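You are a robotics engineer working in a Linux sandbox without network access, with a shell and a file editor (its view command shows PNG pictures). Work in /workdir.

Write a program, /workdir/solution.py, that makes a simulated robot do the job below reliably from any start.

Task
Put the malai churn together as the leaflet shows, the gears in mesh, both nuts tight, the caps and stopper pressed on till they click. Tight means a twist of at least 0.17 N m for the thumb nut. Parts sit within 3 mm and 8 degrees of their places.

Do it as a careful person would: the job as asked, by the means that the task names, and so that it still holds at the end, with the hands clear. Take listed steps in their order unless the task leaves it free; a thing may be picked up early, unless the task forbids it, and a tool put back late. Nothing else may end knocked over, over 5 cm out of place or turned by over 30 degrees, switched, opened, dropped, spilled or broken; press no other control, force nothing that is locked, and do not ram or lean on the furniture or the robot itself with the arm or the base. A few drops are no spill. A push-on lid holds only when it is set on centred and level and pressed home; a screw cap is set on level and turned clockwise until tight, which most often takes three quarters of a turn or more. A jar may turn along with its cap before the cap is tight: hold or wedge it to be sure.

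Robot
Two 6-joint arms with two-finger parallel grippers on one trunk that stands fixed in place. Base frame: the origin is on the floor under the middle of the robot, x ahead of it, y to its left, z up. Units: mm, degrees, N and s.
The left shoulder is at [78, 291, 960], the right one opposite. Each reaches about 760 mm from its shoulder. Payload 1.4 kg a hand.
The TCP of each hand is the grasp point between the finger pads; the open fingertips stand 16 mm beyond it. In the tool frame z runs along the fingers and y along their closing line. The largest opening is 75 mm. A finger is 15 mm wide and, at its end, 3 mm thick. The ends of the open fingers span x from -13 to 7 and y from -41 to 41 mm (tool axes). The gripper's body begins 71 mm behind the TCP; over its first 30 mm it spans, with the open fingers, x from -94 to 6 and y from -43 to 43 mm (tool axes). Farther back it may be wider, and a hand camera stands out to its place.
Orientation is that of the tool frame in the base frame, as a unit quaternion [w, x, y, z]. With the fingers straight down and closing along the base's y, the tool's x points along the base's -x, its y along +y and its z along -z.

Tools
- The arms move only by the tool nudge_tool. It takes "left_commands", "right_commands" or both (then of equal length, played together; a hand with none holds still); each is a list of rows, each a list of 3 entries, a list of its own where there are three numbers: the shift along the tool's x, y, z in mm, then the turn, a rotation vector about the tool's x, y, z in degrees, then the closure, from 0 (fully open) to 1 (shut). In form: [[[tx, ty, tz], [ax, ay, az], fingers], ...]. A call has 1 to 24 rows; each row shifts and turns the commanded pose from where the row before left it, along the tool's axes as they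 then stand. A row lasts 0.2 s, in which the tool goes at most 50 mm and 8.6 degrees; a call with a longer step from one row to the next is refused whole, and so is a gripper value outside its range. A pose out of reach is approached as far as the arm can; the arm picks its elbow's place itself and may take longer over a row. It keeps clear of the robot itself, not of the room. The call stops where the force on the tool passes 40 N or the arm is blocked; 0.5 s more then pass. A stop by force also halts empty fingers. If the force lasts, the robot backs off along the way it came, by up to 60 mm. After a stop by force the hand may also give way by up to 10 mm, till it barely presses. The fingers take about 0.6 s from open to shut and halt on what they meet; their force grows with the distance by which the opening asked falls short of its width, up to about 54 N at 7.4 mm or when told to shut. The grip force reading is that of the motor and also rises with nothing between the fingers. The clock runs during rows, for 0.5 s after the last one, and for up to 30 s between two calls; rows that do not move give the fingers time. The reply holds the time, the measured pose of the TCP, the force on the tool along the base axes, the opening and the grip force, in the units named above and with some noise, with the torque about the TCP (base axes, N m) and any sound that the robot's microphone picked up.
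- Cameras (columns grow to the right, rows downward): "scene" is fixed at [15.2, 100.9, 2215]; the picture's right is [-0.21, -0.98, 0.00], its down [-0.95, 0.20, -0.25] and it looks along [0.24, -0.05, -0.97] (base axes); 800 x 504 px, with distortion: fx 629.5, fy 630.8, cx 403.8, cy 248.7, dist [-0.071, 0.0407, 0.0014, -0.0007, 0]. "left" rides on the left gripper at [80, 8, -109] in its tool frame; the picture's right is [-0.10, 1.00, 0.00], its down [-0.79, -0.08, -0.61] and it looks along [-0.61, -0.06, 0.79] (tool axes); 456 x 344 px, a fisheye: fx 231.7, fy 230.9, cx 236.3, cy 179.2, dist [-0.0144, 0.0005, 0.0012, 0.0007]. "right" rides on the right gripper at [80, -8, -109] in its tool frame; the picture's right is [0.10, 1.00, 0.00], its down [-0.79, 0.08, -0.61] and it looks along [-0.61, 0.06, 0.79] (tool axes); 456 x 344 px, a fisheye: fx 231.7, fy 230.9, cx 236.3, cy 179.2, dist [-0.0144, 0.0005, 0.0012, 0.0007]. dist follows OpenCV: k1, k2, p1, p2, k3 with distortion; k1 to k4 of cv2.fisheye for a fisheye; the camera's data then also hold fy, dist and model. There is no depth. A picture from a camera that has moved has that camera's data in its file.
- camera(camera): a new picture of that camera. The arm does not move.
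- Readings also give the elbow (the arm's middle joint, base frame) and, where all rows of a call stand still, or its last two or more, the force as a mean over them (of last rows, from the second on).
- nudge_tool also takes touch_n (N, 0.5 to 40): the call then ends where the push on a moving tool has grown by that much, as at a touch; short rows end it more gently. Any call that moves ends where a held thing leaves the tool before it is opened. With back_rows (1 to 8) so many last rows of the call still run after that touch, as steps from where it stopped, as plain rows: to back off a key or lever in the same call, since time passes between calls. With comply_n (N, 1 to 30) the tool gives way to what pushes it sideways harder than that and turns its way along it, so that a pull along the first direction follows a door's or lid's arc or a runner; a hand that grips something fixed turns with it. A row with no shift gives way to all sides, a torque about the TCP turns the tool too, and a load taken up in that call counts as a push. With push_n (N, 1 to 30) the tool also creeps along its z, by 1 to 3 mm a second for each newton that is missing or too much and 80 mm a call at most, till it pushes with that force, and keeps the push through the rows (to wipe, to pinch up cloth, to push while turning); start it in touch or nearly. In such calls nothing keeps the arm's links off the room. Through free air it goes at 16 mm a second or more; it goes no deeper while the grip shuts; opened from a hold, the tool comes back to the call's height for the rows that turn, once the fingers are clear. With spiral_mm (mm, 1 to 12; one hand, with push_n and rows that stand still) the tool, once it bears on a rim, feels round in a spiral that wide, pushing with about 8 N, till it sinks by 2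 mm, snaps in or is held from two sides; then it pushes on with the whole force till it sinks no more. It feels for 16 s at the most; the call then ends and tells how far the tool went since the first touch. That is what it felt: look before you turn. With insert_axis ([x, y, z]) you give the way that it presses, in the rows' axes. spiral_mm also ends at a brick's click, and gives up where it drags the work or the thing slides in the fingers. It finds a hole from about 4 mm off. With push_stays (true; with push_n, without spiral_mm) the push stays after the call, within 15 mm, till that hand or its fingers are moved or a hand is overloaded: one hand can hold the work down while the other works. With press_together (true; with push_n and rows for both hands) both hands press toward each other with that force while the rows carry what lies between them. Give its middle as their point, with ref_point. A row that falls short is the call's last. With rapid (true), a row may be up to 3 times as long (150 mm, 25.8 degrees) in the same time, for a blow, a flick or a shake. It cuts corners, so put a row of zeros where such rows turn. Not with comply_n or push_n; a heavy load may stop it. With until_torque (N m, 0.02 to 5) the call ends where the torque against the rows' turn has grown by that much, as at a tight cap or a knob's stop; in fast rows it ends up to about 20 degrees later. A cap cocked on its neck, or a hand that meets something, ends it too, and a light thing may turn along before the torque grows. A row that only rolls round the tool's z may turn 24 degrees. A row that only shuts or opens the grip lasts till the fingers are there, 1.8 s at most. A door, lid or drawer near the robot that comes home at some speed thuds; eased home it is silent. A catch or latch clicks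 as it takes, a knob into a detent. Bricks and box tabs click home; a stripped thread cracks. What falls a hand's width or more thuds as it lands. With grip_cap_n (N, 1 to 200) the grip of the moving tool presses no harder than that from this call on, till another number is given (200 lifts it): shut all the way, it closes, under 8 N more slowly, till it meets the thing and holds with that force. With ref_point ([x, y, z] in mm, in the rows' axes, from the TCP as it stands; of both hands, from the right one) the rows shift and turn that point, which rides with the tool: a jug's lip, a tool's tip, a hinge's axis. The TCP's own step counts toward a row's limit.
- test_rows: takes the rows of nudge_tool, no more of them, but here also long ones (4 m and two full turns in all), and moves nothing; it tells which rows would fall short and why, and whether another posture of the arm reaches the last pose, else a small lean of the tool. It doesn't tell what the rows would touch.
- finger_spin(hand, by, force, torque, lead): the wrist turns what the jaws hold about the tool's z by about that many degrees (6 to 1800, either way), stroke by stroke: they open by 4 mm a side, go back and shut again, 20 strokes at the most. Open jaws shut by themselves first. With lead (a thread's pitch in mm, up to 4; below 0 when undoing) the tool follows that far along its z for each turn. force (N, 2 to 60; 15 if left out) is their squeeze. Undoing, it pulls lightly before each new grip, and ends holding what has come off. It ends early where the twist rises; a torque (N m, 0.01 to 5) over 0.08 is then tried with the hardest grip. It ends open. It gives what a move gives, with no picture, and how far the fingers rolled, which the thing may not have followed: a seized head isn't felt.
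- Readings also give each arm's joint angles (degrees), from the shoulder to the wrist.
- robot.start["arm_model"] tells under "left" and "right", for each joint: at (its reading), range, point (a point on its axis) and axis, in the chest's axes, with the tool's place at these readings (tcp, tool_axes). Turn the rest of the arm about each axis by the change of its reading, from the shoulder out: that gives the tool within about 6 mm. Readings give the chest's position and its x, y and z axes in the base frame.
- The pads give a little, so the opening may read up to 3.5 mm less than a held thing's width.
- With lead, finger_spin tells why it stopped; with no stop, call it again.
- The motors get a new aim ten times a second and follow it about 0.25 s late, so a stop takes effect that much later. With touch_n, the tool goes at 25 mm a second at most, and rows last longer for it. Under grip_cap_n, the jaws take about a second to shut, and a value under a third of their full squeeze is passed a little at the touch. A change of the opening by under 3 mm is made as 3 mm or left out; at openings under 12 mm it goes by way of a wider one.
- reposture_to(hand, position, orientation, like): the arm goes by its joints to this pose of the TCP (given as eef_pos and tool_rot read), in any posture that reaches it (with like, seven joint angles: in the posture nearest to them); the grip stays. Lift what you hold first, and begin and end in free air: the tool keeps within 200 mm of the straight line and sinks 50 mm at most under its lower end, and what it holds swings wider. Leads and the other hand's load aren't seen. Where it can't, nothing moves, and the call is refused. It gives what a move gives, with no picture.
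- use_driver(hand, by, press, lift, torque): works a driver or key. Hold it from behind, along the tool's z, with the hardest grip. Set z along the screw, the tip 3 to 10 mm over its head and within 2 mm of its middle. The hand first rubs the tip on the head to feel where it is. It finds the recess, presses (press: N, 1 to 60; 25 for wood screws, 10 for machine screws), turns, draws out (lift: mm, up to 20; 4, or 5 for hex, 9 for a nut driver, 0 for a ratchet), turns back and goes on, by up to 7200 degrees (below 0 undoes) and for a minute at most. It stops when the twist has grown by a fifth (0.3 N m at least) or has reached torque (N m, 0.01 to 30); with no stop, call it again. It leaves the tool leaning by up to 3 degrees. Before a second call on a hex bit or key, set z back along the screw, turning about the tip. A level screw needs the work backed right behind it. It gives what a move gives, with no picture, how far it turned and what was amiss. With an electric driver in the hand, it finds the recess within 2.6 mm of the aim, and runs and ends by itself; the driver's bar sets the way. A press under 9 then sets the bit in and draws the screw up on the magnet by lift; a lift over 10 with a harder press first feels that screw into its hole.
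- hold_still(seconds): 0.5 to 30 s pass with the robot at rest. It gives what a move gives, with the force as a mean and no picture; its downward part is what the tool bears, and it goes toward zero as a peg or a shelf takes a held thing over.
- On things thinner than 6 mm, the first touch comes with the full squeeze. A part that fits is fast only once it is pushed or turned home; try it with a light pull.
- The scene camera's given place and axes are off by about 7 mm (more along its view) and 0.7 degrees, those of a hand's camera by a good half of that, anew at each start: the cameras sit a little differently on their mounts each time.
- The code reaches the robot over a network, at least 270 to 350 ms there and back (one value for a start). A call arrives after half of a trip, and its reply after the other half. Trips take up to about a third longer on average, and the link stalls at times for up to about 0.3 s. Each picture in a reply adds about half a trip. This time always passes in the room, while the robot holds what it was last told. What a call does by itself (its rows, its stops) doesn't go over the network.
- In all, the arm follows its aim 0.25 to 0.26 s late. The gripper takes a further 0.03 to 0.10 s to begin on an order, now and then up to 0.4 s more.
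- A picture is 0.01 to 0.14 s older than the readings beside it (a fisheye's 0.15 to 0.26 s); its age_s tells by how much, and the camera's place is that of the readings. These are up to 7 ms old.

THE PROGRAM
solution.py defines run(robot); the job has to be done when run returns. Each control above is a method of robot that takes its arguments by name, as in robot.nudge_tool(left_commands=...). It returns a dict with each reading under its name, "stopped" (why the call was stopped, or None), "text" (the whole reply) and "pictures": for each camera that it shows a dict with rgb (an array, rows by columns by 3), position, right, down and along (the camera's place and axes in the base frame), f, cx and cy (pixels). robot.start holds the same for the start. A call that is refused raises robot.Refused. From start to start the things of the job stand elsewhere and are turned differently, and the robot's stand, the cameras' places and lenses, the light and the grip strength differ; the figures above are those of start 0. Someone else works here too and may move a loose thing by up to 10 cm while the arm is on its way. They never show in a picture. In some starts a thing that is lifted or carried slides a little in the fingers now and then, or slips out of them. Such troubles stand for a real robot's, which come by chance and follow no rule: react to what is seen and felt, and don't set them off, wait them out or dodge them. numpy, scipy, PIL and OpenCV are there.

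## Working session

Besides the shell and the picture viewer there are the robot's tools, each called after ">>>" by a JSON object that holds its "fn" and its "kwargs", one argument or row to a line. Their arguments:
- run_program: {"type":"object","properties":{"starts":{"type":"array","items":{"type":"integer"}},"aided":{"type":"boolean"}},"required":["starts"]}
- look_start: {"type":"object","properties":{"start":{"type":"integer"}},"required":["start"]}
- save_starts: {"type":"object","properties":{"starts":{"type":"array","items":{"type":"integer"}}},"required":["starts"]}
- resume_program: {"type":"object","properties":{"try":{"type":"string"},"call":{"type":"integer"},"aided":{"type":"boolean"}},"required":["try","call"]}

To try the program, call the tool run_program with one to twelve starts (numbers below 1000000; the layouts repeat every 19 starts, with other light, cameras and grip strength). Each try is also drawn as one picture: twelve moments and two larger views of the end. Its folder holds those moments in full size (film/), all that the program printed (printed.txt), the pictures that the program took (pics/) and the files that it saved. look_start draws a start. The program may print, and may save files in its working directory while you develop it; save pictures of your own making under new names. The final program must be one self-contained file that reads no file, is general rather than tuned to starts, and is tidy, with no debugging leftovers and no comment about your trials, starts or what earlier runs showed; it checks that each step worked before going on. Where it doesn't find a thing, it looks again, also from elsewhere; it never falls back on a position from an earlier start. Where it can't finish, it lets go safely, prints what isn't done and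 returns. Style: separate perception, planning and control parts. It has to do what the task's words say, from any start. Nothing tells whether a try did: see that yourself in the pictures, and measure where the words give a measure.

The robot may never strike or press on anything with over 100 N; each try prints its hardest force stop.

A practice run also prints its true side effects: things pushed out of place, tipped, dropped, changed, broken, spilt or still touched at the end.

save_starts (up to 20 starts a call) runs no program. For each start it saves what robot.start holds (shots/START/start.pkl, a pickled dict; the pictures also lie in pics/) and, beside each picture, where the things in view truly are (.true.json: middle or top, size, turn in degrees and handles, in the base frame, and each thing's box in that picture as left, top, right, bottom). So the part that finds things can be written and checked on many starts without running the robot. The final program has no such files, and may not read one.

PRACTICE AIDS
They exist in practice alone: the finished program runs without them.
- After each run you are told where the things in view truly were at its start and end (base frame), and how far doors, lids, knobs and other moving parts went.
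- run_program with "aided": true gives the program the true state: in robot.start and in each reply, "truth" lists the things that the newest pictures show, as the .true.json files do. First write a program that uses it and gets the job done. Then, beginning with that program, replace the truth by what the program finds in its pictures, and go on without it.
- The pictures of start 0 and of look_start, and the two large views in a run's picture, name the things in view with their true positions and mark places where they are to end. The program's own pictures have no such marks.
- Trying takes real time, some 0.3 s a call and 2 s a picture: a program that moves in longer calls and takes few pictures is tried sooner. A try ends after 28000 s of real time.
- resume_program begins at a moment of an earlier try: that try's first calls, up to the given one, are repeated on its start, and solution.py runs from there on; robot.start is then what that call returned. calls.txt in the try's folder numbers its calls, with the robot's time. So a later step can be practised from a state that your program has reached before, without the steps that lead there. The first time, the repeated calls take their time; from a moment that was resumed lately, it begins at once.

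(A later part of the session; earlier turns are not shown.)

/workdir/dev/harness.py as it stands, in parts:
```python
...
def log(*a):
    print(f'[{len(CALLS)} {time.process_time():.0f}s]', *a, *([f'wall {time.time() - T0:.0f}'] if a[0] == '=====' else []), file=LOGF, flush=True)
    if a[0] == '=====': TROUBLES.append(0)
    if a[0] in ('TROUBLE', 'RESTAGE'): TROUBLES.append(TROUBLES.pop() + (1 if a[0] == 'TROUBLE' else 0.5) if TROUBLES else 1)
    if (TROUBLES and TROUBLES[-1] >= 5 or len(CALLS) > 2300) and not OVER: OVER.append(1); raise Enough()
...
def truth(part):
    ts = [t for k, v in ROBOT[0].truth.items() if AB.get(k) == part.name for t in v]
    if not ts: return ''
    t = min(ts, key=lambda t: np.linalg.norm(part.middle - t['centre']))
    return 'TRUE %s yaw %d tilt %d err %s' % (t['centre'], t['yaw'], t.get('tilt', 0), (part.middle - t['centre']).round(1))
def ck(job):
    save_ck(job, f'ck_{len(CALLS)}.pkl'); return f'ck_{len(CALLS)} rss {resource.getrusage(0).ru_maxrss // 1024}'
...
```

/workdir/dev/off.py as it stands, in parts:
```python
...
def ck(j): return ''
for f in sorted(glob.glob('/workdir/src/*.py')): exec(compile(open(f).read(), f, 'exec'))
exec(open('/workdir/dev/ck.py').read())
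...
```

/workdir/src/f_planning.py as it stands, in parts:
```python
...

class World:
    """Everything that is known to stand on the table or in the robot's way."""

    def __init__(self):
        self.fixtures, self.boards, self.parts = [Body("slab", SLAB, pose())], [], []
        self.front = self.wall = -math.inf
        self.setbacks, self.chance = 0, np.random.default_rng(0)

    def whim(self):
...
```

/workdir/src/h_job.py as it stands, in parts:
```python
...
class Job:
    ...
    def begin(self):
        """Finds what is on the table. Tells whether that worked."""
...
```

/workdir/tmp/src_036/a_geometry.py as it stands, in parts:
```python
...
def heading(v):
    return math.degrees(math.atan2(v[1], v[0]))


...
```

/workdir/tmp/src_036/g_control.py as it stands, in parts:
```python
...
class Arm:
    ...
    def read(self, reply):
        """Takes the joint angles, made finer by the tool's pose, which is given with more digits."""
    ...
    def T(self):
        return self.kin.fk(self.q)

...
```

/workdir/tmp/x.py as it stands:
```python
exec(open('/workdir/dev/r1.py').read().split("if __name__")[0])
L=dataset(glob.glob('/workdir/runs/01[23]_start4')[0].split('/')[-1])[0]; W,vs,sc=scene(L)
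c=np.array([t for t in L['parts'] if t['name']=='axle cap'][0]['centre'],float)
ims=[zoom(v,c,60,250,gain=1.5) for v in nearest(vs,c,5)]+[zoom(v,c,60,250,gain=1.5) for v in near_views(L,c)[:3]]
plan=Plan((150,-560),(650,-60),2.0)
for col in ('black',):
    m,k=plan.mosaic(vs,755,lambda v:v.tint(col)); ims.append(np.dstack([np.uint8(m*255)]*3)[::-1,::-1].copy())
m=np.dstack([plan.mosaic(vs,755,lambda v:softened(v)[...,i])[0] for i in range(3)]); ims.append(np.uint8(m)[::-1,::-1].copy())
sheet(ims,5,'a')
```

```bash
cd /workdir; python3 - <<'E'
import re,glob
for f in glob.glob('/workdir/src/*.py'):
    s=open(f).read()
    if 'class World' in s:
        i=s.index('class World'); j=s.find('\n\n\n',i)
        print(f); print(s[i:j])
E
cat build.sh; ls dev; cat dev/none.py; cat dev/off.py dev/ck.py
```

```text
/workdir/src/f_planning.py
class World:
    """Everything that is known to stand on the table or in the robot's way."""

    def __init__(self):
        self.fixtures, self.boards, self.parts = [Body("slab", SLAB, pose())], [], []
        self.front = self.wall = -math.inf
        self.setbacks, self.chance = 0, np.random.default_rng(0)

    def whim(self):
        """A chance term for ratings. It grows with each setback, so that a plan which has failed gives way to others."""
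        return self.chance.normal(0, min(self.setbacks, 4))

    @property
    def bodies(self):
        return self.fixtures + self.boards + self.parts

    def named(self, name):
        return [part for part in self.parts if part.name == name]

    def swapped(self, part, other):
        """A copy of this world with another body instead of a part."""
        world = copy.copy(self)
        world.parts = [other if body is part else body for body in self.parts]
        return world

    def others(self, part):
        return [body for body in self.boards + self.parts if body is not part]

    def hidden(self, part, eye):
        """The share of a part that other parts hide from the eye."""
        P = apply(part.T, part.solid.points[::len(part.solid.points) // 20 + 1])
        P = P + 2 * unit(eye - P)
        behind = [body.solid.hides(apply(inv(body.T), P), apply(inv(body.T), eye))
                  for body in self.parts if body is not part and body.middle[2] > part.middle[2] + 10]
        return np.any(behind, axis=0).mean()

    def on_table(self, xy, margin=0.0):
        """Whether these places are on the table, and not behind the leaflet's foot or far from both boards."""
        P = np.concatenate([xy, np.full(xy.shape[:-1] + (1,), TABLE + 5)], -1).reshape(-1, 3)
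        near = self.board_distance(P) < 260
        clear = np.min([body.distance(P) for body in self.fixtures], axis=0) > max(margin, 12)
        return (near & clear & (P[:, 0] > self.front + margin) & (P[:, 1] > self.wall + margin)).reshape(xy.shape[:-1])

    def board_distance(self, P):
        return np.min([board.distance(P.reshape(-1, 3)) for board in self.boards], axis=0).reshape(P.shape[:-1])

    def ground(self, P):
        """The height of the table or the board under each point."""
        on = [np.all(np.abs(apply(inv(board.T), P)[:, :2]) < BOARD.high[:2] - 1, axis=1) for board in self.boards]
        return np.where(np.any(on, axis=0), BOARD_TOP, TABLE)

    def ground_gap(self, body):
        """How far a body is above the table and the boards; negative if it is sunk into them."""
        P = apply(body.T, body.solid.points)
        return min(P[:, 2].min() - TABLE, self.board_distance(P).min())

    def ledges(self, point, reach):
        """The outward directions of the boards' edges that are within reach of a point."""
        for board in self.boards:
            local = apply(inv(board.T), point)
            beyond = np.abs(local[:2]) - BOARD.high[:2]
            for k in (0, 1):
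                if abs(beyond[k]) < reach and beyond[1 - k] < reach:
                    yield board.T[:3, k] * np.sign(local[k])

    def ledge_distance(self, P):
        beyond = [(np.abs(apply(inv(board.T), P)[:, :2]) - BOARD.high[:2] + 1).max(1) for board in self.boards]
        return np.abs(beyond).min(0)

    def room(self, P, part):
        """How far each point is from all that stands on the table, the part and the boards apart."""
        return np.min([body.distance(P) for body in self.fixtures + self.parts if body is not part], axis=0)

    def clearance(self, balls, ignore=(), floor=TABLE):
        gap = min(ROOMY, (balls[:, 2] - balls[:, 3]).min() - floor, (balls[:, 1] - balls[:, 3]).min() - self.wall - 10)
        for body in self.bodies:
            if body not in ignore:
                near = np.linalg.norm(balls[:, :3] - body.middle, axis=1) - balls[:, 3] < body.solid.radius + gap
                if near.any():
                    gap = min(gap, (body.distance(balls[near, :3]) - balls[near, 3]).min())
        return gap
#!/bin/sh
# build.sh -> final program;  build.sh dev/x.py [more] -> dev program with harness
cd /workdir
if [ -z "$1" ]; then cat src/*.py | grep -v '#D$' > solution.py; else cat src/*.py dev/ck.py "$@" dev/harness.py > solution.py; fi
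python3 -m py_compile solution.py
a2.py
a4.py
a5.py
a6.py
b1.py
b2.py
ba0.py
ba1.py
base0.py
c1.py
ck.py
common.py
ctl0.py
ed.py
edge.py
fin.py
h1.py
h2.py
h3.py
h4.py
harness.py
kin.py
m1.py
m2.py
mkw.py
names.py
none.py
off.py
p1.py
p2.py
p3.py
p4.py
p5.py
p6.py
p7.py
p8.py
p9.py
q1.py
q2.py
r1.py
r2.py
r3.py
r4.py
r5.py
r6.py
replay.py
s1.py
s2.py
s3.py
s4.py
s5.py
s6.py
seg.sh
shapes.py
sum.py
t1.py
t2.py
t3.py
t4.py
t5.py
t6.py
tm.py
u1.py
u2.py
u3.py
u4.py
u5.py
u6.py
unused.py
util.py
v1.py
v2.py
w1.py
which.py
x1.py
x2.py
x3.py

"""offline loader: exec src, give fake arms and views from a logged run"""
import glob, pickle, sys, os, time, json
def log(*a): print(*a)
def truth(p): return ''
def ck(j): return ''
for f in sorted(glob.glob('/workdir/src/*.py')): exec(compile(open(f).read(), f, 'exec'))
exec(open('/workdir/dev/ck.py').read())
np.set_printoptions(precision=2, suppress=True, linewidth=190)
class FakeRobot:
    def __init__(s, start): s.start = start
def load_run(path):
    path = glob.glob(f'/workdir/runs/{path}*')[0] if not os.path.isdir(path) else path
    L = pickle.load(open(path + '/log.pkl', 'rb')); L['path'] = path
    files = sorted((f for f in glob.glob(path + '/pics/*.png') if not f.split('/')[-1].startswith('000')), key=lambda f: int(f.split('/')[-1].split('_')[0]))
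    for lk, f in zip(L['looks'][::-1], files[::-1]): lk['file'] = f; assert lk['hand'] in f
    L['rig'] = Rig(FakeRobot(L['start']))
    return L
def view_of(L, lk, keep=False):
    arm = L['rig'].arms[HANDS.index(lk['hand'])]
    pic = dict(L['calls'][lk['call'] - 1][2]['pictures'][lk['hand']])
    pic['rgb'] = cv2.imread(lk['file'])[..., ::-1].copy()
    arm.q, arm.width = lk['q'], lk['width']
    arm.mount = lk['mount']
    if not keep and len(lk['errors']) == 17: arm.kin.errors = lk['errors']
    v = View(pic, arm, lk['strangers']); v.tag, v.call, v.rgb = lk['tag'], lk['call'], pic['rgb']
    return v
def sheet(ims, cols, name, scale=1):
    h = max(i.shape[0] for i in ims); w = max(i.shape[1] for i in ims)
    rows = -(-len(ims) // cols); S = np.zeros((rows * h, cols * w, 3), np.uint8)
    for k, i in enumerate(ims): S[k // cols * h:k // cols * h + i.shape[0], k % cols * w:k % cols * w + i.shape[1]] = i
    if scale != 1: S = cv2.resize(S, None, fx=scale, fy=scale, interpolation=cv2.INTER_AREA if scale < 1 else cv2.INTER_CUBIC)
    cv2.imwrite('/workdir/tmp/' + name + '.png', S[..., ::-1])
def zoom(v, centre, half, size=300, bodies=(), others=(), text=None, gain=1.0, extra=()):
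    """crop round a 3d point; half in mm"""
    c = v.project(np.array(centre, float)); hp = half * v.focal[0] / np.linalg.norm(centre - v.T[:3, 3]); k = size / 2 / hp
    M = np.array([[k, 0, size / 2 - k * c[0]], [0, k, size / 2 - k * c[1]]])
    im = cv2.warpAffine(v.rgb, M, (size, size), flags=cv2.INTER_CUBIC)
    if gain != 1: im = (255 * (im / 255.) ** (1 / gain)).astype(np.uint8)
    for b in bodies:
        e = edges_of(b, v, [o for o in others if o is not b])
        if e is not None:
            for p in e.uv * k + M[:, 2]: cv2.circle(im, tuple(np.rint(p * 16).astype(int).tolist()), 10, (0, 255, 0), -1, cv2.LINE_AA, 4)
    for P, col in extra:
        for p in v.project(np.atleast_2d(P)) * k + M[:, 2]: cv2.circle(im, tuple(np.rint(p * 16).astype(int).tolist()), 14, col, -1, cv2.LINE_AA, 4)
    if text: cv2.putText(im, text, (3, 13), cv2.FONT_HERSHEY_SIMPLEX, .42, (255, 0, 255), 1, cv2.LINE_AA)
    return im
def truth_of(L):
    T={}
    for r in [L['start']]+[c[2] for c in L['calls']]:
        seen={}
        for t in r.get('truth') or []: seen.setdefault(t['name'],[]).append(t)
        for k,v in seen.items(): T.setdefault(k,v)
    return T
def overlay(v, bodies, k=2):
    im = cv2.resize(v.rgb, None, fx=k, fy=k, interpolation=cv2.INTER_CUBIC)
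    for b in bodies:
        e = edges_of(b, v, [o for o in bodies if o is not b])
        if e is not None:
            for p in (e.uv + .5) * k - .5: cv2.circle(im, tuple(np.rint(p * 16).astype(int).tolist()), 12, (255, 0, 255), -1, cv2.LINE_AA, 4)
    return im
def dataset(pattern='01[23]_*', recal=False):
    out=[]
    for path in sorted(glob.glob('/workdir/runs/'+pattern)):
        L=load_run(path); arms=L['rig'].arms
        al=[view_of(L,lk) for lk in L['looks'] if lk['tag']!='mount']; vs=[v for v in al if v.tag=='survey']
        if recal or not os.path.exists(path+'/cal.pkl'):
            boards=[find_board([v for v in vs if v.arm is arm],side)[1] for arm,side in zip(arms,(1,-1))]
            for views,rs in ((vs,(25,18,12,8,5,3,3,2,2)),(al,(5,3,3,2,2,2))):
                for v in al: v.locate()
                calibrate(arms,views,boards,boards,rs)
            pickle.dump(dict(errors=[a.kin.errors for a in arms],boards=[b.T for b in boards]),open(path+'/cal.pkl','wb'))
        c=pickle.load(open(path+'/cal.pkl','rb'))
        for a,e in zip(arms,c['errors']): a.kin.errors=e.copy()
        for v in al: v.locate()
        L['views']=al; L['boards']=[Body('board',BOARD,t) for t in c['boards']]; L['n']=int(path.split('start')[-1])
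        L['parts']=[t for t in L['start']['truth'] if 'board' not in t['name'] and 'leaf' not in t['name']]
        out.append(L)
    return out
def near_views(L, c, dmax=215):
    c=np.array(c,float); vs=[v for v in L['views'] if np.linalg.norm(v.T[:3,3]-c)<dmax and v.shows(v.project(c+np.array([[0,0,0],[12,0,0],[-12,0,0],[0,12,0],[0,-12,0]]))).all()]
    return sorted(vs,key=lambda v:np.linalg.norm(v.T[:3,3]-c))
AB = {'churn pot':'pot','churn spindle':'spindle','churn paddle':'paddle','paddle spacer':'spacer','churn lid':'lid','brass bush':'bush','small gear':'gear','thrust ring':'ring','crank gear':'crank','axle cap':'axle cap','spindle cap':'spindle cap','filler stopper':'stopper','thumb nut':'nut'}
def load_world(n):
    d=pickle.load(open(f'/workdir/tmp/w{n}.pkl','rb')); W=World(); W.front,W.wall=d['front'],d['wall']
    W.fixtures.append(Body('leaflet',LEAFLET,d['leaf'])); W.boards=[Body('board',BOARD,T) for T in d['boards']]
    for name,T,flat in d['parts']: b=Body(name,SOLIDS[name],T); b.flat=flat; W.parts.append(b)
    rig=Rig(FakeRobot(d['start']))
    for a,e,m in zip(rig.arms,d['errors'],d['mounts']): a.kin.errors=e; a.mount=m; a.q=a.home; a.width=40
    return W,rig.arms
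def why(pl,T,away=None):
    away = -30 * T[:3, 2] if away is None else away
    for nm,d,lim in (('at',0*EZ,-1.2),('near',5*unit(away),1),('high',away,1)):
        q=pl.kin.ik(shifted(T,d))
        if q is None:
            q=pl.kin.ik(shifted(T,d),-4)
            return nm+' ik '+('far' if q is None else 'j%d'%(1+np.argmin(np.minimum(q-pl.kin.limits[:,0],pl.kin.limits[:,1]-q))))
        if pl.clearance(q,False)<lim:
            hand=carried(pl.kin.fk(q),pl.hand); upper,fore=pl.kin.link_balls(q); balls=np.vstack([hand,fore])
            c=[((b.distance(balls[:,:3])-balls[:,3]).min(),b.name) for b in pl.world.bodies if b not in pl.ignore]+[((balls[:,2]-balls[:,3]).min()-TABLE,'table'),((balls[:,1]-balls[:,3]).min()-pl.world.wall-10,'wall'),(gap_between(balls,pl.strangers)-8,'other'),(gap_between(hand,upper)+8,'self')]
            return nm+' '+min(c)[1]
    return 'ok'
# ---- checkpoints ----
import pickle, zlib, io, os, glob
def picture_file(d, v):
    fs = sorted((f for f in glob.glob(getattr(v, 'folder', d) + '/pics/*.png') if not f.split('/')[-1].startswith('000')), key=lambda f: int(f.split('/')[-1].split('_')[0]))
    v.folder = getattr(v, 'folder', d); return fs[v.index]
def _named():
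    d = {('S', k): v for k, v in SOLIDS.items()}; d.update({('S', 'SLAB'): SLAB, ('S', 'BOARD'): BOARD, ('S', 'LEAFLET'): LEAFLET})
    d.update({('P', k): v for k, v in enumerate(LEAFLET_STEPS)})
    d.update({('C', k): v for k, v in globals().items() if isinstance(v, type) and v.__module__ == Body.__module__})
    return d
def _new(c): return c.__new__(c)
def save_ck(obj, path):
    ids = {id(v): k for k, v in _named().items()}; ids[id(_new)] = ('F', '_new')
    class P(pickle.Pickler):
        def persistent_id(s, o):
            if type(o).__name__ in ('Logged', 'FakeRobot'): return ('R', 0)
            return ids.get(id(o))
        def reducer_override(s, o):
            if id(type(o)) in ids and not isinstance(o, (type, Exception)):
                st = dict(o.__dict__)
                if isinstance(o, View): st['light'] = None
                return _new, (type(o),), st
            return NotImplemented
    f = io.BytesIO(); P(f).dump(obj); open(path, 'wb').write(zlib.compress(f.getvalue(), 1))
def load_ck(path, robot=None):
    d = _named(); d[('R', 0)] = robot; made = []
    def new(c): o = c.__new__(c); made.append(o); return o
    d[('F', '_new')] = new
    class U(pickle.Unpickler):
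        def persistent_load(s, k): return d[tuple(k)]
    obj = U(io.BytesIO(zlib.decompress(open(path, 'rb').read()))).load()
    for o in made:
        if isinstance(o, View): o.rgb = cv2.imread(picture_file(os.path.dirname(path), o))[..., ::-1].copy(); o.light = cv2.GaussianBlur(LINEAR[o.rgb], (0, 0), 0.6)
    return obj
```

```bash
cd /workdir; cat dev/harness.py; echo ----; tail -n 30 dev/x3.py; echo ---; sed -n 1,75p src/e_survey.py; sed -n 128,153p src/e_survey.py; sed -n 184,232p src/e_survey.py
```

```text
# ---- dev harness ----
import pickle, time, traceback, os, sys
cv2.setNumThreads(1)
np.set_printoptions(precision=2, suppress=True, linewidth=170)
CALLS, LOOKS, NOTES, TAG = [], [], [], [None]
LOGF = open('log.txt', 'w')
TROUBLES, T0, OVER = [], time.time(), []
class Enough(BaseException): pass
def log(*a):
    print(f'[{len(CALLS)} {time.process_time():.0f}s]', *a, *([f'wall {time.time() - T0:.0f}'] if a[0] == '=====' else []), file=LOGF, flush=True)
    if a[0] == '=====': TROUBLES.append(0)
    if a[0] in ('TROUBLE', 'RESTAGE'): TROUBLES.append(TROUBLES.pop() + (1 if a[0] == 'TROUBLE' else 0.5) if TROUBLES else 1)
    if (TROUBLES and TROUBLES[-1] >= 5 or len(CALLS) > 2300) and not OVER: OVER.append(1); raise Enough()
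class Logged:
    def __init__(s, robot): s.robot = robot; s.start = robot.start; s.Refused = robot.Refused; s.truth = {}; s.note(robot.start)
    def note(s, r):
        seen = {}
        for t in r.get('truth') or []: seen.setdefault(t['name'], []).append(t)
        s.truth.update(seen)
    def __getattr__(s, name):
        def f(**kw):
            r = getattr(s.robot, name)(**kw); s.note(r)
            k = {a: b for a, b in r.items() if a != 'pictures' and (a != 'text' or r['stopped'] or 'heard' in b or name not in ('nudge_tool', 'camera'))}
            k['pictures'] = {c: {a: b for a, b in p.items() if a != 'rgb'} for c, p in (r.get('pictures') or {}).items()}
            CALLS.append((name, kw, k)); return r
        return f
_look = Arm.look
def look(self):
    v = _look(self); v.call = len(CALLS); v.index = len(LOOKS)
    LOOKS.append(dict(call=len(CALLS), hand=self.hand, q=v.q, width=v.width, strangers=v.strangers[v.strangers[:, 3] > 8].astype(np.float32), tag=TAG[0], by=sys._getframe(1).f_code.co_name, held=self.held and (self.held.body.name, self.held.T.copy()), white=self.white, errors=self.kin.errors.copy(), mount=self.mount.copy(), strain=self.aim - self.reading))
    return v
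Arm.look = look
_learn = Friction.learn
def learn(self, way, load, lead):
    NOTES.append(('friction', id(self), way.copy(), load.copy(), lead.copy(), self.lead(way, load))); _learn(self, way, load, lead)
Friction.learn = learn
SENDS = []
_send = Arm.send
def send(self, aims, *a, **o):
    rec = dict(hand=self.hand, by=sys._getframe(1).f_code.co_name, call=len(CALLS), aim0=self.aim.copy(), r0=self.reading.copy(), q0=self.q.copy(), aims=np.array(aims), way=self.way.copy(),
               held=self.held.body.name if self.held else None, burden=self.burden, terms=self.friction.terms.copy(), goal=sys._getframe(1).f_locals.get('last'), load=self.kin.gravity(self.q))
    try: return _send(self, aims, *a, **o)
    finally: rec.update(r1=self.reading.copy(), q1=self.q.copy(), load1=self.kin.gravity(self.q), force=self.force.copy()); SENDS.append(rec)
Arm.send = send
AB = {'churn pot':'pot','churn spindle':'spindle','churn paddle':'paddle','paddle spacer':'spacer','churn lid':'lid','brass bush':'bush','small gear':'gear','thrust ring':'ring','crank gear':'crank','axle cap':'axle cap','spindle cap':'spindle cap','filler stopper':'stopper','thumb nut':'nut'}
ROBOT = [None]
def truth(part):
    ts = [t for k, v in ROBOT[0].truth.items() if AB.get(k) == part.name for t in v]
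    if not ts: return ''
    t = min(ts, key=lambda t: np.linalg.norm(part.middle - t['centre']))
    return 'TRUE %s yaw %d tilt %d err %s' % (t['centre'], t['yaw'], t.get('tilt', 0), (part.middle - t['centre']).round(1))
def ck(job):
    save_ck(job, f'ck_{len(CALLS)}.pkl'); return f'ck_{len(CALLS)} rss {resource.getrusage(0).ru_maxrss // 1024}'
import resource
_run = run
HIT = set()
def _line(code, n):
    if code.co_filename == run.__code__.co_filename: HIT.add((code.co_qualname, n))
    return sys.monitoring.DISABLE
def run(robot):
    try: sys.monitoring.use_tool_id(3, 'cov'); sys.monitoring.register_callback(3, sys.monitoring.events.LINE, _line); sys.monitoring.set_events(3, sys.monitoring.events.LINE)
    except Exception as e: print('no cov', e)
    lg = ROBOT[0] = Logged(robot)
    try: _run(lg)
    except Enough: print('ENOUGH', len(CALLS))
    except Exception: TROUBLES.clear(); log(traceback.format_exc()); print(traceback.format_exc()[-150:])
    finally:
        pickle.dump(HIT, open('cov.pkl', 'wb'))
        st = {a: b for a, b in robot.start.items() if a != 'pictures'}
        st['pictures'] = {c: {a: b for a, b in p.items() if a != 'rgb'} for c, p in (robot.start.get('pictures') or {}).items()}
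        pickle.dump(dict(start=st, calls=CALLS, looks=LOOKS, notes=NOTES, sends=SENDS), open('log.pkl', 'wb'))
----
    job = Job(robot); job.scout.find_mounts(); job.scout.get_bearings(); job.scout.take_stock()
    world, mover = job.world, job.mover
    CAM = np.array([80, 0, -116.])
    for pitch, roll in ((58, 0), (75, 0), (62, 25)):
        best = None
        for arm in job.rig.arms:
            P = Planner(world, arm)
            for x, y in itertools.product(range(380, 640, 30), range(-450, 451, 30)):
                g = world.ground(np.array([[x, y, 0.]]))[0]
                yaw = heading(np.array([x, y, 0]) - arm.kin.foot)
                R = rot(EZ * yaw) @ rot(EX * roll) @ rot(-EY * pitch) @ DOWN
                T = pose(np.array([x, y, g + 50]) - R @ CAM, R); q = arm.kin.ik(T); q2 = arm.kin.ik(shifted(T, -EZ * 50))
                if q is None or q2 is None or not world.on_table(np.array([[x, y]]), 40)[0]: continue
                c = min(P.world.clearance(arm.balls(q2), world.boards, 600), world.ledge_distance(np.array([[x, y, 0.]]))[0] - 40)
                c = min(c, 30) - 20 * (g < 745)
                if best is None or c > best[0]: best = (c, arm, T, g)
        if best is None: log('none', pitch, roll); continue
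        c, arm, T, g = best
        log('probe', pitch, roll, c, arm.hand, apply(T, CAM), g)
        try:
            mover.travel_to(arm, T); arm.open_to(20)
            for k in range(13):
                arm.dip(4, CAM); U = arm.T
                log('   cam %.1f tip %.1f lean %.1f' % (apply(U, CAM)[2] - g, lowest(U, hand_balls(20)[:-30]) - g, lean(U)), arm.force, -U[2, :3])
            for k in range(2):
                arm.dip(8, CAM); U = arm.T
                log('   cam %.1f tip %.1f lean %.1f' % (apply(U, CAM)[2] - g, lowest(U, hand_balls(20)[:-30]) - g, lean(U)), arm.force, -U[2, :3])
            mover.rise(arm, 60)
        except Trouble as e: log('trouble', e)
    job.leave()
---


# ======================================================================================================
# Perception: the table from above
# ======================================================================================================

class Plan:
    """A level grid, seen from above: rows run along x, columns along y."""

    def __init__(self, low, high, cell):
        self.cell = cell
        self.xy = np.stack(np.meshgrid(*(np.arange(a, b, cell) for a, b in zip(low, high)), indexing="ij"), -1)

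    def points(self, z):
        return np.dstack([self.xy, np.full(self.xy.shape[:2], z)])

    def mosaic(self, views, z, image_of):
        """The median of the views' images laid out on the level z, and where any of them is valid and not NaN."""
        layers = [np.full(self.xy.shape[:2], np.inf)]
        for view in views:
            uv = view.project(self.points(z))
            layers.append(np.where(view.shows(uv), sample(image_of(view), uv), np.inf))
        layers = np.sort(layers, axis=0)
        count = np.isfinite(layers).sum(0)
        middle = np.take_along_axis(layers, np.array([(count - 1) // 2, count // 2]), 0).mean(0)
        return np.where(count > 0, middle, 0).astype(np.float32), count > 0

    def kernel(self, outline, yaw, half):
        """A mask, half cells to each side, of an outline turned by yaw."""
        corners = np.rint((outline @ rot(EZ * yaw)[:2, :2].T / self.cell + half)[:, ::-1] * 16).astype(np.int32)
        return cv2.fillPoly(np.zeros((2 * half + 1,) * 2, np.uint8), [corners], 1, shift=4).astype(np.float32)

    def contrast(self, image, known, inner, outer, yaw=0.0):
        """For each cell, the image's mean inside the inner outline less its mean between that and the outer one."""
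        half = math.ceil(np.linalg.norm(outer, axis=1).max() / self.cell)
        inside, known = self.kernel(inner, yaw, half), known.astype(np.float32)
        total = lambda values, kernel: cv2.filter2D(values, -1, kernel, borderType=cv2.BORDER_CONSTANT)
        mean = lambda kernel: total(image * known, kernel) / (total(known, kernel) + 0.1 * kernel.sum())
        return mean(inside) - mean(self.kernel(outer, yaw, half) * (1 - inside))

    def peak(self, score):
        at = np.unravel_index(np.argmax(score), score.shape)
        return float(score[at]), self.xy[at]


TOP = Plan((100, -760), (950, 760), 5.0)
WORKSPACE = (np.abs(TOP.xy - [440, 0]) < [220, 570]).all(2)


def colour_cast(views):
    """How warm the bare table looks to a camera; much of the workspace is bare, and the rest is mostly warmer."""
    warm, known = TOP.mosaic(views, TABLE, warmth)
    return float(np.quantile(warm[known & WORKSPACE], 0.3))


def find_board(views, side):
    """The wooden board on that side of the robot (1 left, -1 right)."""
    wood, known = TOP.mosaic(views, BOARD_TOP, woodness)
    shapes = rectangle(-140, 140, -125, 125), rectangle(-165, 165, -150, 150)
    here = WORKSPACE & (side * TOP.xy[..., 1] > 60)
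    _, xy, yaw = strongest((*TOP.peak(TOP.contrast(wood, known, *shapes, yaw) * here), yaw) for yaw in range(-40, 41, 4))
    return Body("board", BOARD, upright([*xy, TABLE], yaw))


def table_colour(views, boards):
    """The colour of the bare table, sampled behind the boards and between them; it serves as the camera's white."""
    a, b = (board.T[:3, 3] for board in boards)
    P = [(a + b) / 2 + [x, y, 0] for x in range(-140, 141, 20) for y in range(-120, 121, 20) if math.hypot(x, y) > 90]
    P = np.array([p for p in P if min(board.distance(p[None])[0] for board in boards) > 20])
    seen = [sample(view.light, view.project(P)[:, None])[view.shows(view.project(P)), 0] for view in views]
    seen = np.vstack(seen)
    return np.median(seen / seen.sum(1, keepdims=True), axis=0) * np.median(seen.sum(1))


def find_table_edges(views, boards):

def nearest(views, point, count, reach=math.inf):
    """The nearest views that show a point and what is round it."""
    around = np.asarray(point) + 12 * np.array([0 * EX, EX, -EX, EY, -EY])
    distance = lambda view: np.linalg.norm(view.T[:3, 3] - point)
    return sorted((v for v in views if distance(v) < reach and v.shows(v.project(around)).all()), key=distance)[:count]


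# ======================================================================================================
# Perception: telling the parts and how they lie
# ======================================================================================================

FLAT = information([4, 4, 0.3, 0.3, 0.3, 15])  # the weights of guesses for a part that stands, and for any other
LOOSE = information([4, 4, 1.5, 10, 10, 15])


def blanked(image, view, bodies):
    """The image with NaN where the bodies are."""
    mask = np.zeros(image.shape, np.uint8)
    for body in bodies:
        X = apply(inv(view.T) @ body.T, body.solid.points[::3])
        if X[:, 2].min() > 0:
            fill_hull(mask, view.pixels(X), 1)
    return np.where(cv2.dilate(mask, np.ones((3, 3), np.uint8)), np.float32("nan"), image)


def ways_to_lie(name, spot, world):
    """The part in each pose in which it may rest at a spot, with the heights by which that pose may be off."""
    kind, solid = KINDS[name], SOLIDS[name]
    faces = [rot(EZ * yaw) @ rot(EX * flip) for yaw in kind.yaws for flip in (0, 180)[:1 if kind.two_faced else 2]]
    sides = [rot(EZ * yaw) @ R for R in kind.sides for yaw in range(0, 180 if kind.two_faced else 360, 20)]
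    for level, R in itertools.product(set(world.ground(spot + lattice(1) * 7)), faces + sides):
        T = pose([*(spot - R @ kind.centre)[:2], level - (solid.points @ R[2]).min()], R)
        yield Body(name, solid, T, abs(R[2, 2]) > 0.999), (0,)
    for outward, face, angle in itertools.product(world.ledges(spot, solid.radius), faces, kind.leans):
        R = rot(np.cross(EZ, outward) * angle) @ face
        T = pose(spot - R @ kind.centre, R)
        P = apply(T, solid.points)
        yield Body(name, solid, shifted(T, EZ * (world.ground(P) - P[:, 2]).max()), False), (-5, -2.5, 0, 2.5)


def likeness(body, views, others):
    """How well the body's silhouette covers its colour in the views (0 to 1)."""
    both, either, into = 0.0, 1.0, inv(body.T)
    steps = np.linspace(-1, 1, 27)
    disc = np.array([(a, b) for a in steps for b in steps if a * a + b * b <= 1])
    for view in views:
        eye = view.T[:3, 3]
        distance = np.linalg.norm(body.middle - eye)
        uv = view.project(body.middle) + disc * (body.solid.radius + 4) * view.focal / distance
        uv = uv[view.shows(uv)]
        if len(uv):
            ends = eye + view.rays(uv) * (distance + body.solid.radius)
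            covered = body.solid.hides(apply(into, ends), apply(into, eye))
            tint = sample(view.tint(KINDS[body.name].colour), uv[:, None])[:, 0]
            for other in others:
                tint[other.solid.hides(apply(inv(other.T), ends), apply(inv(other.T), eye)) & ~covered] = 0
            both, either = both + tint @ covered, either + np.maximum(tint, covered).sum()
    return both / either


def hollowness(body, views):
    """How much darker the body's holes look than their rims (-1 to 1)."""
    total = 0.0
    for view, (z, r) in itertools.product(views, KINDS[body.name].holes):
        facing = unit(view.T[:3, 3] - apply(body.T, EZ * z)) @ body.T[:3, 2] * (1 if z else -1)
        rings = np.array([np.c_[circle(radius, n=12), np.full(12, z)] for radius in (r / 2, r + 1.7)])
        hole, rim = np.log(sample(view.light, view.project(apply(body.T, rings))).mean(2) + 50)
        total += ramp(facing, 0.2, 0.6) * np.clip(np.quantile(rim, 0.3) - np.median(hole), -1, 1)
    return total / len(views)


def overturned(body):
    return body.at(body.T @ pose(2 * KINDS[body.name].centre, rot(EX * 180)))
```

```bash
cd /workdir; cat > dev/y1.py <<'E'


class SurveyOnly(BaseException): pass
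def run(robot):
    job = Job(robot); job.begin()
    log('leaflet', job.world.fixtures[1].T[:3, 3], heading(job.world.fixtures[1].T[:3, 0]))
    for p in job.world.parts: log('part', p.name, p.middle, '%.2f' % getattr(p, 'score', 0), truth(p))
    log('=====', 'end', ck(job))
    raise SurveyOnly()
E
./build.sh dev/y1.py && echo built
```

```text
built
```

>>> {"fn": "run_program", "kwargs": {
  "starts": [93,112,131,150],
  "aided": true
}}

```text
start 93: the program crashed; ended at 319 s after 143 calls; force stops 0; side effects: none; picture: runs/038_start93/film.png
truly, at the start (base frame, mm): churn pot middle [251.0, 104.0, 792.0], turned -125.0 degrees; churn spindle middle [243.0, 377.0, 810.0], turned -80.0 degrees; churn paddle middle [187.0, 441.0, 759.0], turned 28.0 degrees; churn paddle middle [233.0, 560.0, 759.0], turned 126.0 degrees; paddle spacer middle [323.0, 348.0, 754.0], turned -94.0 degrees; churn lid middle [388.0, 530.0, 769.0], turned -166.0 degrees; brass bush middle [298.0, -166.0, 757.0], turned 61.0 degrees; small gear middle [331.0, -107.0, 759.0], turned -142.0 degrees; thrust ring middle [245.0, -77.0, 752.0], turned -72.0 degrees; crank gear middle [411.0, -132.0, 771.0], turned -139.0 degrees; axle cap middle [419.0, -215.0, 757.0], turned -91.0 degrees; spindle cap middle [167.0, -162.0, 747.0], turned -100.0 degrees; filler stopper middle [305.0, -216.0, 758.0], turned -95.0 degrees; thumb nut middle [257.0, -145.0, 757.0], turned -107.0 degrees; thumb nut middle [456.0, -250.0, 757.0], turned 39.0 degrees; gear board middle [340.0, -153.0, 745.0], turned -95.0 degrees
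truly, at the end (base frame, mm): churn pot middle [251.0, 104.0, 792.0], turned -125.0 degrees; churn spindle middle [243.0, 377.0, 810.0], turned -80.0 degrees; churn paddle middle [187.0, 441.0, 759.0], turned 28.0 degrees; churn paddle middle [233.0, 560.0, 759.0], turned 126.0 degrees; paddle spacer middle [323.0, 348.0, 754.0], turned -94.0 degrees; churn lid middle [388.0, 530.0, 769.0], turned -166.0 degrees; brass bush middle [298.0, -166.0, 757.0], turned 61.0 degrees; small gear middle [331.0, -107.0, 759.0], turned -142.0 degrees; thrust ring middle [245.0, -77.0, 752.0], turned -72.0 degrees; crank gear middle [411.0, -132.0, 771.0], turned -139.0 degrees; spindle cap middle [167.0, -162.0, 747.0], turned -100.0 degrees; filler stopper middle [305.0, -216.0, 758.0], turned -95.0 degrees; thumb nut middle [257.0, -145.0, 757.0], turned -107.0 degrees; gear board middle [340.0, -153.0, 745.0], turned -95.0 degrees; paddle board middle [320.0, 461.0, 754.0], turned -80.0 degrees; churn leaflet middle [647.0, 87.0, 873.0], turned -98.0 degrees
Traceback (most recent call last):
  File "solution.py", line 3031, in run
    try: _run(lg)
         ~~~~^^^^
  File "solution.py", line 2967, in run
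    raise SurveyOnly()
<run_path>.SurveyOnly

start 112: the program crashed; ended at 315 s after 146 calls; force stops 0; side effects: none; picture: runs/038_start112/film.png
truly, at the start (base frame, mm): churn pot middle [251.0, 104.0, 792.0], turned -125.0 degrees; churn spindle middle [243.0, 377.0, 810.0], turned -80.0 degrees; churn paddle middle [187.0, 441.0, 759.0], turned 28.0 degrees; churn paddle middle [233.0, 560.0, 759.0], turned 126.0 degrees; paddle spacer middle [323.0, 348.0, 754.0], turned -94.0 degrees; churn lid middle [388.0, 530.0, 769.0], turned -166.0 degrees; brass bush middle [298.0, -166.0, 757.0], turned 61.0 degrees; small gear middle [331.0, -107.0, 759.0], turned -142.0 degrees; thrust ring middle [245.0, -77.0, 752.0], turned -72.0 degrees; crank gear middle [411.0, -132.0, 771.0], turned -139.0 degrees; axle cap middle [419.0, -215.0, 757.0], turned -91.0 degrees; spindle cap middle [167.0, -162.0, 747.0], turned -100.0 degrees; filler stopper middle [305.0, -216.0, 758.0], turned -95.0 degrees; thumb nut middle [257.0, -145.0, 757.0], turned -107.0 degrees; thumb nut middle [456.0, -250.0, 757.0], turned 39.0 degrees; gear board middle [340.0, -153.0, 745.0], turned -95.0 degrees
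truly, at the end (base frame, mm): churn pot middle [251.0, 104.0, 792.0], turned -125.0 degrees; churn spindle middle [243.0, 377.0, 810.0], turned -80.0 degrees; churn paddle middle [187.0, 441.0, 759.0], turned 28.0 degrees; churn paddle middle [233.0, 560.0, 759.0], turned 126.0 degrees; paddle spacer middle [323.0, 348.0, 754.0], turned -94.0 degrees; churn lid middle [388.0, 530.0, 769.0], turned -166.0 degrees; brass bush middle [298.0, -166.0, 757.0], turned 61.0 degrees; small gear middle [331.0, -107.0, 759.0], turned -142.0 degrees; thrust ring middle [245.0, -77.0, 752.0], turned -72.0 degrees; crank gear middle [411.0, -132.0, 771.0], turned -139.0 degrees; spindle cap middle [167.0, -162.0, 747.0], turned -100.0 degrees; thumb nut middle [257.0, -145.0, 757.0], turned -107.0 degrees; thumb nut middle [456.0, -250.0, 757.0], turned 39.0 degrees; gear board middle [340.0, -153.0, 745.0], turned -95.0 degrees; paddle board middle [320.0, 461.0, 754.0], turned -80.0 degrees; churn leaflet middle [647.0, 87.0, 873.0], turned -98.0 degrees
Traceback (most recent call last):
  File "solution.py", line 3031, in run
    try: _run(lg)
         ~~~~^^^^
  File "solution.py", line 2967, in run
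    raise SurveyOnly()
<run_path>.SurveyOnly

start 131: the program crashed; ended at 316 s after 144 calls; force stops 0; side effects: none; picture: runs/038_start131/film.png
truly, at the start (base frame, mm): churn pot middle [251.0, 104.0, 792.0], turned -125.0 degrees; churn spindle middle [243.0, 377.0, 810.0], turned -80.0 degrees; churn paddle middle [188.0, 441.0, 759.0], turned 28.0 degrees; churn paddle middle [233.0, 560.0, 759.0], turned 126.0 degrees; paddle spacer middle [323.0, 348.0, 754.0], turned -94.0 degrees; churn lid middle [388.0, 530.0, 769.0], turned -166.0 degrees; brass bush middle [298.0, -166.0, 757.0], turned 61.0 degrees; small gear middle [331.0, -107.0, 759.0], turned -142.0 degrees; thrust ring middle [245.0, -77.0, 752.0], turned -72.0 degrees; crank gear middle [411.0, -132.0, 771.0], turned -139.0 degrees; axle cap middle [418.0, -215.0, 757.0], turned -91.0 degrees; spindle cap middle [167.0, -162.0, 747.0], turned -100.0 degrees; filler stopper middle [305.0, -216.0, 758.0], turned -95.0 degrees; thumb nut middle [257.0, -145.0, 757.0], turned -107.0 degrees; thumb nut middle [456.0, -250.0, 757.0], turned 39.0 degrees; gear board middle [340.0, -153.0, 745.0], turned -95.0 degrees
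truly, at the end (base frame, mm): churn pot middle [251.0, 104.0, 792.0], turned -125.0 degrees; churn spindle middle [243.0, 377.0, 810.0], turned -80.0 degrees; churn paddle middle [188.0, 441.0, 759.0], turned 28.0 degrees; churn paddle middle [233.0, 560.0, 759.0], turned 126.0 degrees; paddle spacer middle [323.0, 348.0, 754.0], turned -94.0 degrees; churn lid middle [388.0, 530.0, 769.0], turned -166.0 degrees; brass bush middle [298.0, -166.0, 757.0], turned 61.0 degrees; small gear middle [331.0, -107.0, 759.0], turned -142.0 degrees; thrust ring middle [245.0, -77.0, 752.0], turned -72.0 degrees; crank gear middle [411.0, -132.0, 771.0], turned -139.0 degrees; axle cap middle [418.0, -215.0, 757.0], turned -91.0 degrees; spindle cap middle [167.0, -162.0, 747.0], turned -100.0 degrees; filler stopper middle [305.0, -216.0, 758.0], turned -95.0 degrees; thumb nut middle [257.0, -145.0, 757.0], turned -107.0 degrees; gear board middle [340.0, -153.0, 745.0], turned -95.0 degrees; paddle board middle [320.0, 461.0, 754.0], turned -80.0 degrees
Traceback (most recent call last):
  File "solution.py", line 3031, in run
    try: _run(lg)
         ~~~~^^^^
  File "solution.py", line 2967, in run
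    raise SurveyOnly()
<run_path>.SurveyOnly

start 150: the program crashed; ended at 326 s after 147 calls; force stops 0; side effects: none; picture: runs/038_start150/film.png
truly, at the start (base frame, mm): churn pot middle [251.0, 104.0, 792.0], turned -125.0 degrees; churn spindle middle [243.0, 377.0, 810.0], turned -80.0 degrees; churn paddle middle [188.0, 441.0, 759.0], turned 28.0 degrees; churn paddle middle [233.0, 560.0, 759.0], turned 126.0 degrees; paddle spacer middle [323.0, 348.0, 754.0], turned -94.0 degrees; churn lid middle [388.0, 530.0, 769.0], turned -166.0 degrees; brass bush middle [298.0, -166.0, 757.0], turned 61.0 degrees; small gear middle [331.0, -107.0, 759.0], turned -142.0 degrees; thrust ring middle [245.0, -77.0, 752.0], turned -72.0 degrees; crank gear middle [411.0, -132.0, 771.0], turned -139.0 degrees; axle cap middle [418.0, -215.0, 757.0], turned -91.0 degrees; spindle cap middle [167.0, -162.0, 747.0], turned -100.0 degrees; filler stopper middle [305.0, -216.0, 758.0], turned -95.0 degrees; thumb nut middle [257.0, -145.0, 757.0], turned -107.0 degrees; thumb nut middle [456.0, -250.0, 757.0], turned 39.0 degrees; gear board middle [340.0, -153.0, 745.0], turned -95.0 degrees
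truly, at the end (base frame, mm): churn pot middle [251.0, 104.0, 792.0], turned -125.0 degrees; churn spindle middle [243.0, 377.0, 810.0], turned -80.0 degrees; churn paddle middle [188.0, 441.0, 759.0], turned 28.0 degrees; churn paddle middle [233.0, 560.0, 759.0], turned 126.0 degrees; paddle spacer middle [323.0, 348.0, 754.0], turned -94.0 degrees; churn lid middle [388.0, 530.0, 769.0], turned -166.0 degrees; brass bush middle [298.0, -166.0, 757.0], turned 61.0 degrees; small gear middle [331.0, -107.0, 759.0], turned -142.0 degrees; thrust ring middle [245.0, -77.0, 752.0], turned -72.0 degrees; crank gear middle [411.0, -132.0, 771.0], turned -139.0 degrees; axle cap middle [418.0, -215.0, 757.0], turned -91.0 degrees; spindle cap middle [167.0, -162.0, 747.0], turned -100.0 degrees; filler stopper middle [305.0, -216.0, 758.0], turned -95.0 degrees; thumb nut middle [257.0, -145.0, 757.0], turned -107.0 degrees; thumb nut middle [456.0, -250.0, 757.0], turned 39.0 degrees; gear board middle [340.0, -153.0, 745.0], turned -95.0 degrees
Traceback (most recent call last):
  File "solution.py", line 3031, in run
    try: _run(lg)
         ~~~~^^^^
  File "solution.py", line 2967, in run
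    raise SurveyOnly()
<run_path>.SurveyOnly
```

```bash
cd /workdir; cp tmp/final_036.py solution.py; for s in 93 112 131 150; do echo == $s; grep -E "leaflet|bearings|stopper|part ring" runs/038_start$s/log.txt | cut -c1-190; done; ls runs/038_start93
```

```text
== 93
[52 5s] bearings 0.68 0.68 TRUE [251.0, 104.0, 792.0] yaw -125 tilt 0 err [-1.2 -0.7  0.3] 150.0 -485.0
[136 29s] examine stopper [ 303.59 -214.96] ('0.53', 'stopper', 'tilt 0', True, 'TRUE [305.0, -216.0, 758.0] yaw -95 tilt 0 err [-0.6  0.5 -0.2]') [154, 156, 155]
[143 31s] leaflet [ 450. -720.  740.] 18.0
[143 31s] part stopper [ 304.44 -215.51  757.82] 0.53 TRUE [305.0, -216.0, 758.0] yaw -95 tilt 0 err [-0.6  0.5 -0.2]
[143 31s] part ring [244.13 -77.4  751.96] 0.65 TRUE [245.0, -77.0, 752.0] yaw -72 tilt 0 err [-0.9 -0.4 -0. ]
== 112
[52 5s] bearings 0.68 0.70 TRUE [251.0, 104.0, 792.0] yaw -125 tilt 0 err [-1.  -0.8  0.4] 150.0 -485.0
[138 29s] examine stopper [ 303.68 -215.41] ('0.52', 'stopper', 'tilt 1', True, 'TRUE [305.0, -216.0, 758.0] yaw -95 tilt 0 err [-0.9  0.3 -0.2]') [155, 156, 155]
[146 31s] leaflet [555. 105. 740.] -8.0
[146 31s] part stopper [ 304.07 -215.71  757.79] 0.52 TRUE [305.0, -216.0, 758.0] yaw -95 tilt 0 err [-0.9  0.3 -0.2]
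[146 31s] part ring [243.89 -77.27 752.04] 0.57 TRUE [245.0, -77.0, 752.0] yaw -72 tilt 0 err [-1.1 -0.3  0. ]
== 131
[52 5s] bearings 0.74 0.73 TRUE [251.0, 104.0, 792.0] yaw -125 tilt 0 err [-1.2 -0.5  0.3] 150.0 -485.0
[137 29s] examine stopper [ 303.44 -215.12] ('0.60', 'stopper', 'tilt 0', True, 'TRUE [305.0, -216.0, 758.0] yaw -95 tilt 0 err [-0.7  0.4 -0.2]') [154, 154, 154]
[144 31s] leaflet [ 455. -720.  740.] 18.0
[144 31s] part stopper [ 304.32 -215.62  757.82] 0.60 TRUE [305.0, -216.0, 758.0] yaw -95 tilt 0 err [-0.7  0.4 -0.2]
[144 31s] part ring [243.61 -77.08 752.04] 0.62 TRUE [245.0, -77.0, 752.0] yaw -72 tilt 0 err [-1.4 -0.1  0. ]
== 150
[52 5s] bearings 0.68 0.68 TRUE [251.0, 104.0, 792.0] yaw -125 tilt 0 err [-1.4 -0.4  0.6] 145.0 -485.0
[139 33s] examine stopper [ 303.32 -214.83] ('0.51', 'stopper', 'tilt 0', True, 'TRUE [305.0, -216.0, 758.0] yaw -95 tilt 0 err [-0.6  0.8 -0.3]') [156, 155, 155]
[147 35s] leaflet [555. 105. 740.] -8.0
[147 35s] part stopper [ 304.41 -215.17  757.67] 0.51 TRUE [305.0, -216.0, 758.0] yaw -95 tilt 0 err [-0.6  0.8 -0.3]
[147 35s] part ring [243.76 -77.08 751.88] 0.66 TRUE [245.0, -77.0, 752.0] yaw -72 tilt 0 err [-1.2 -0.1 -0.1]
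calls.txt
ck_143.pkl
cov.pkl
film
film.png
log.pkl
log.txt
pics
printed.txt
solution.py
```

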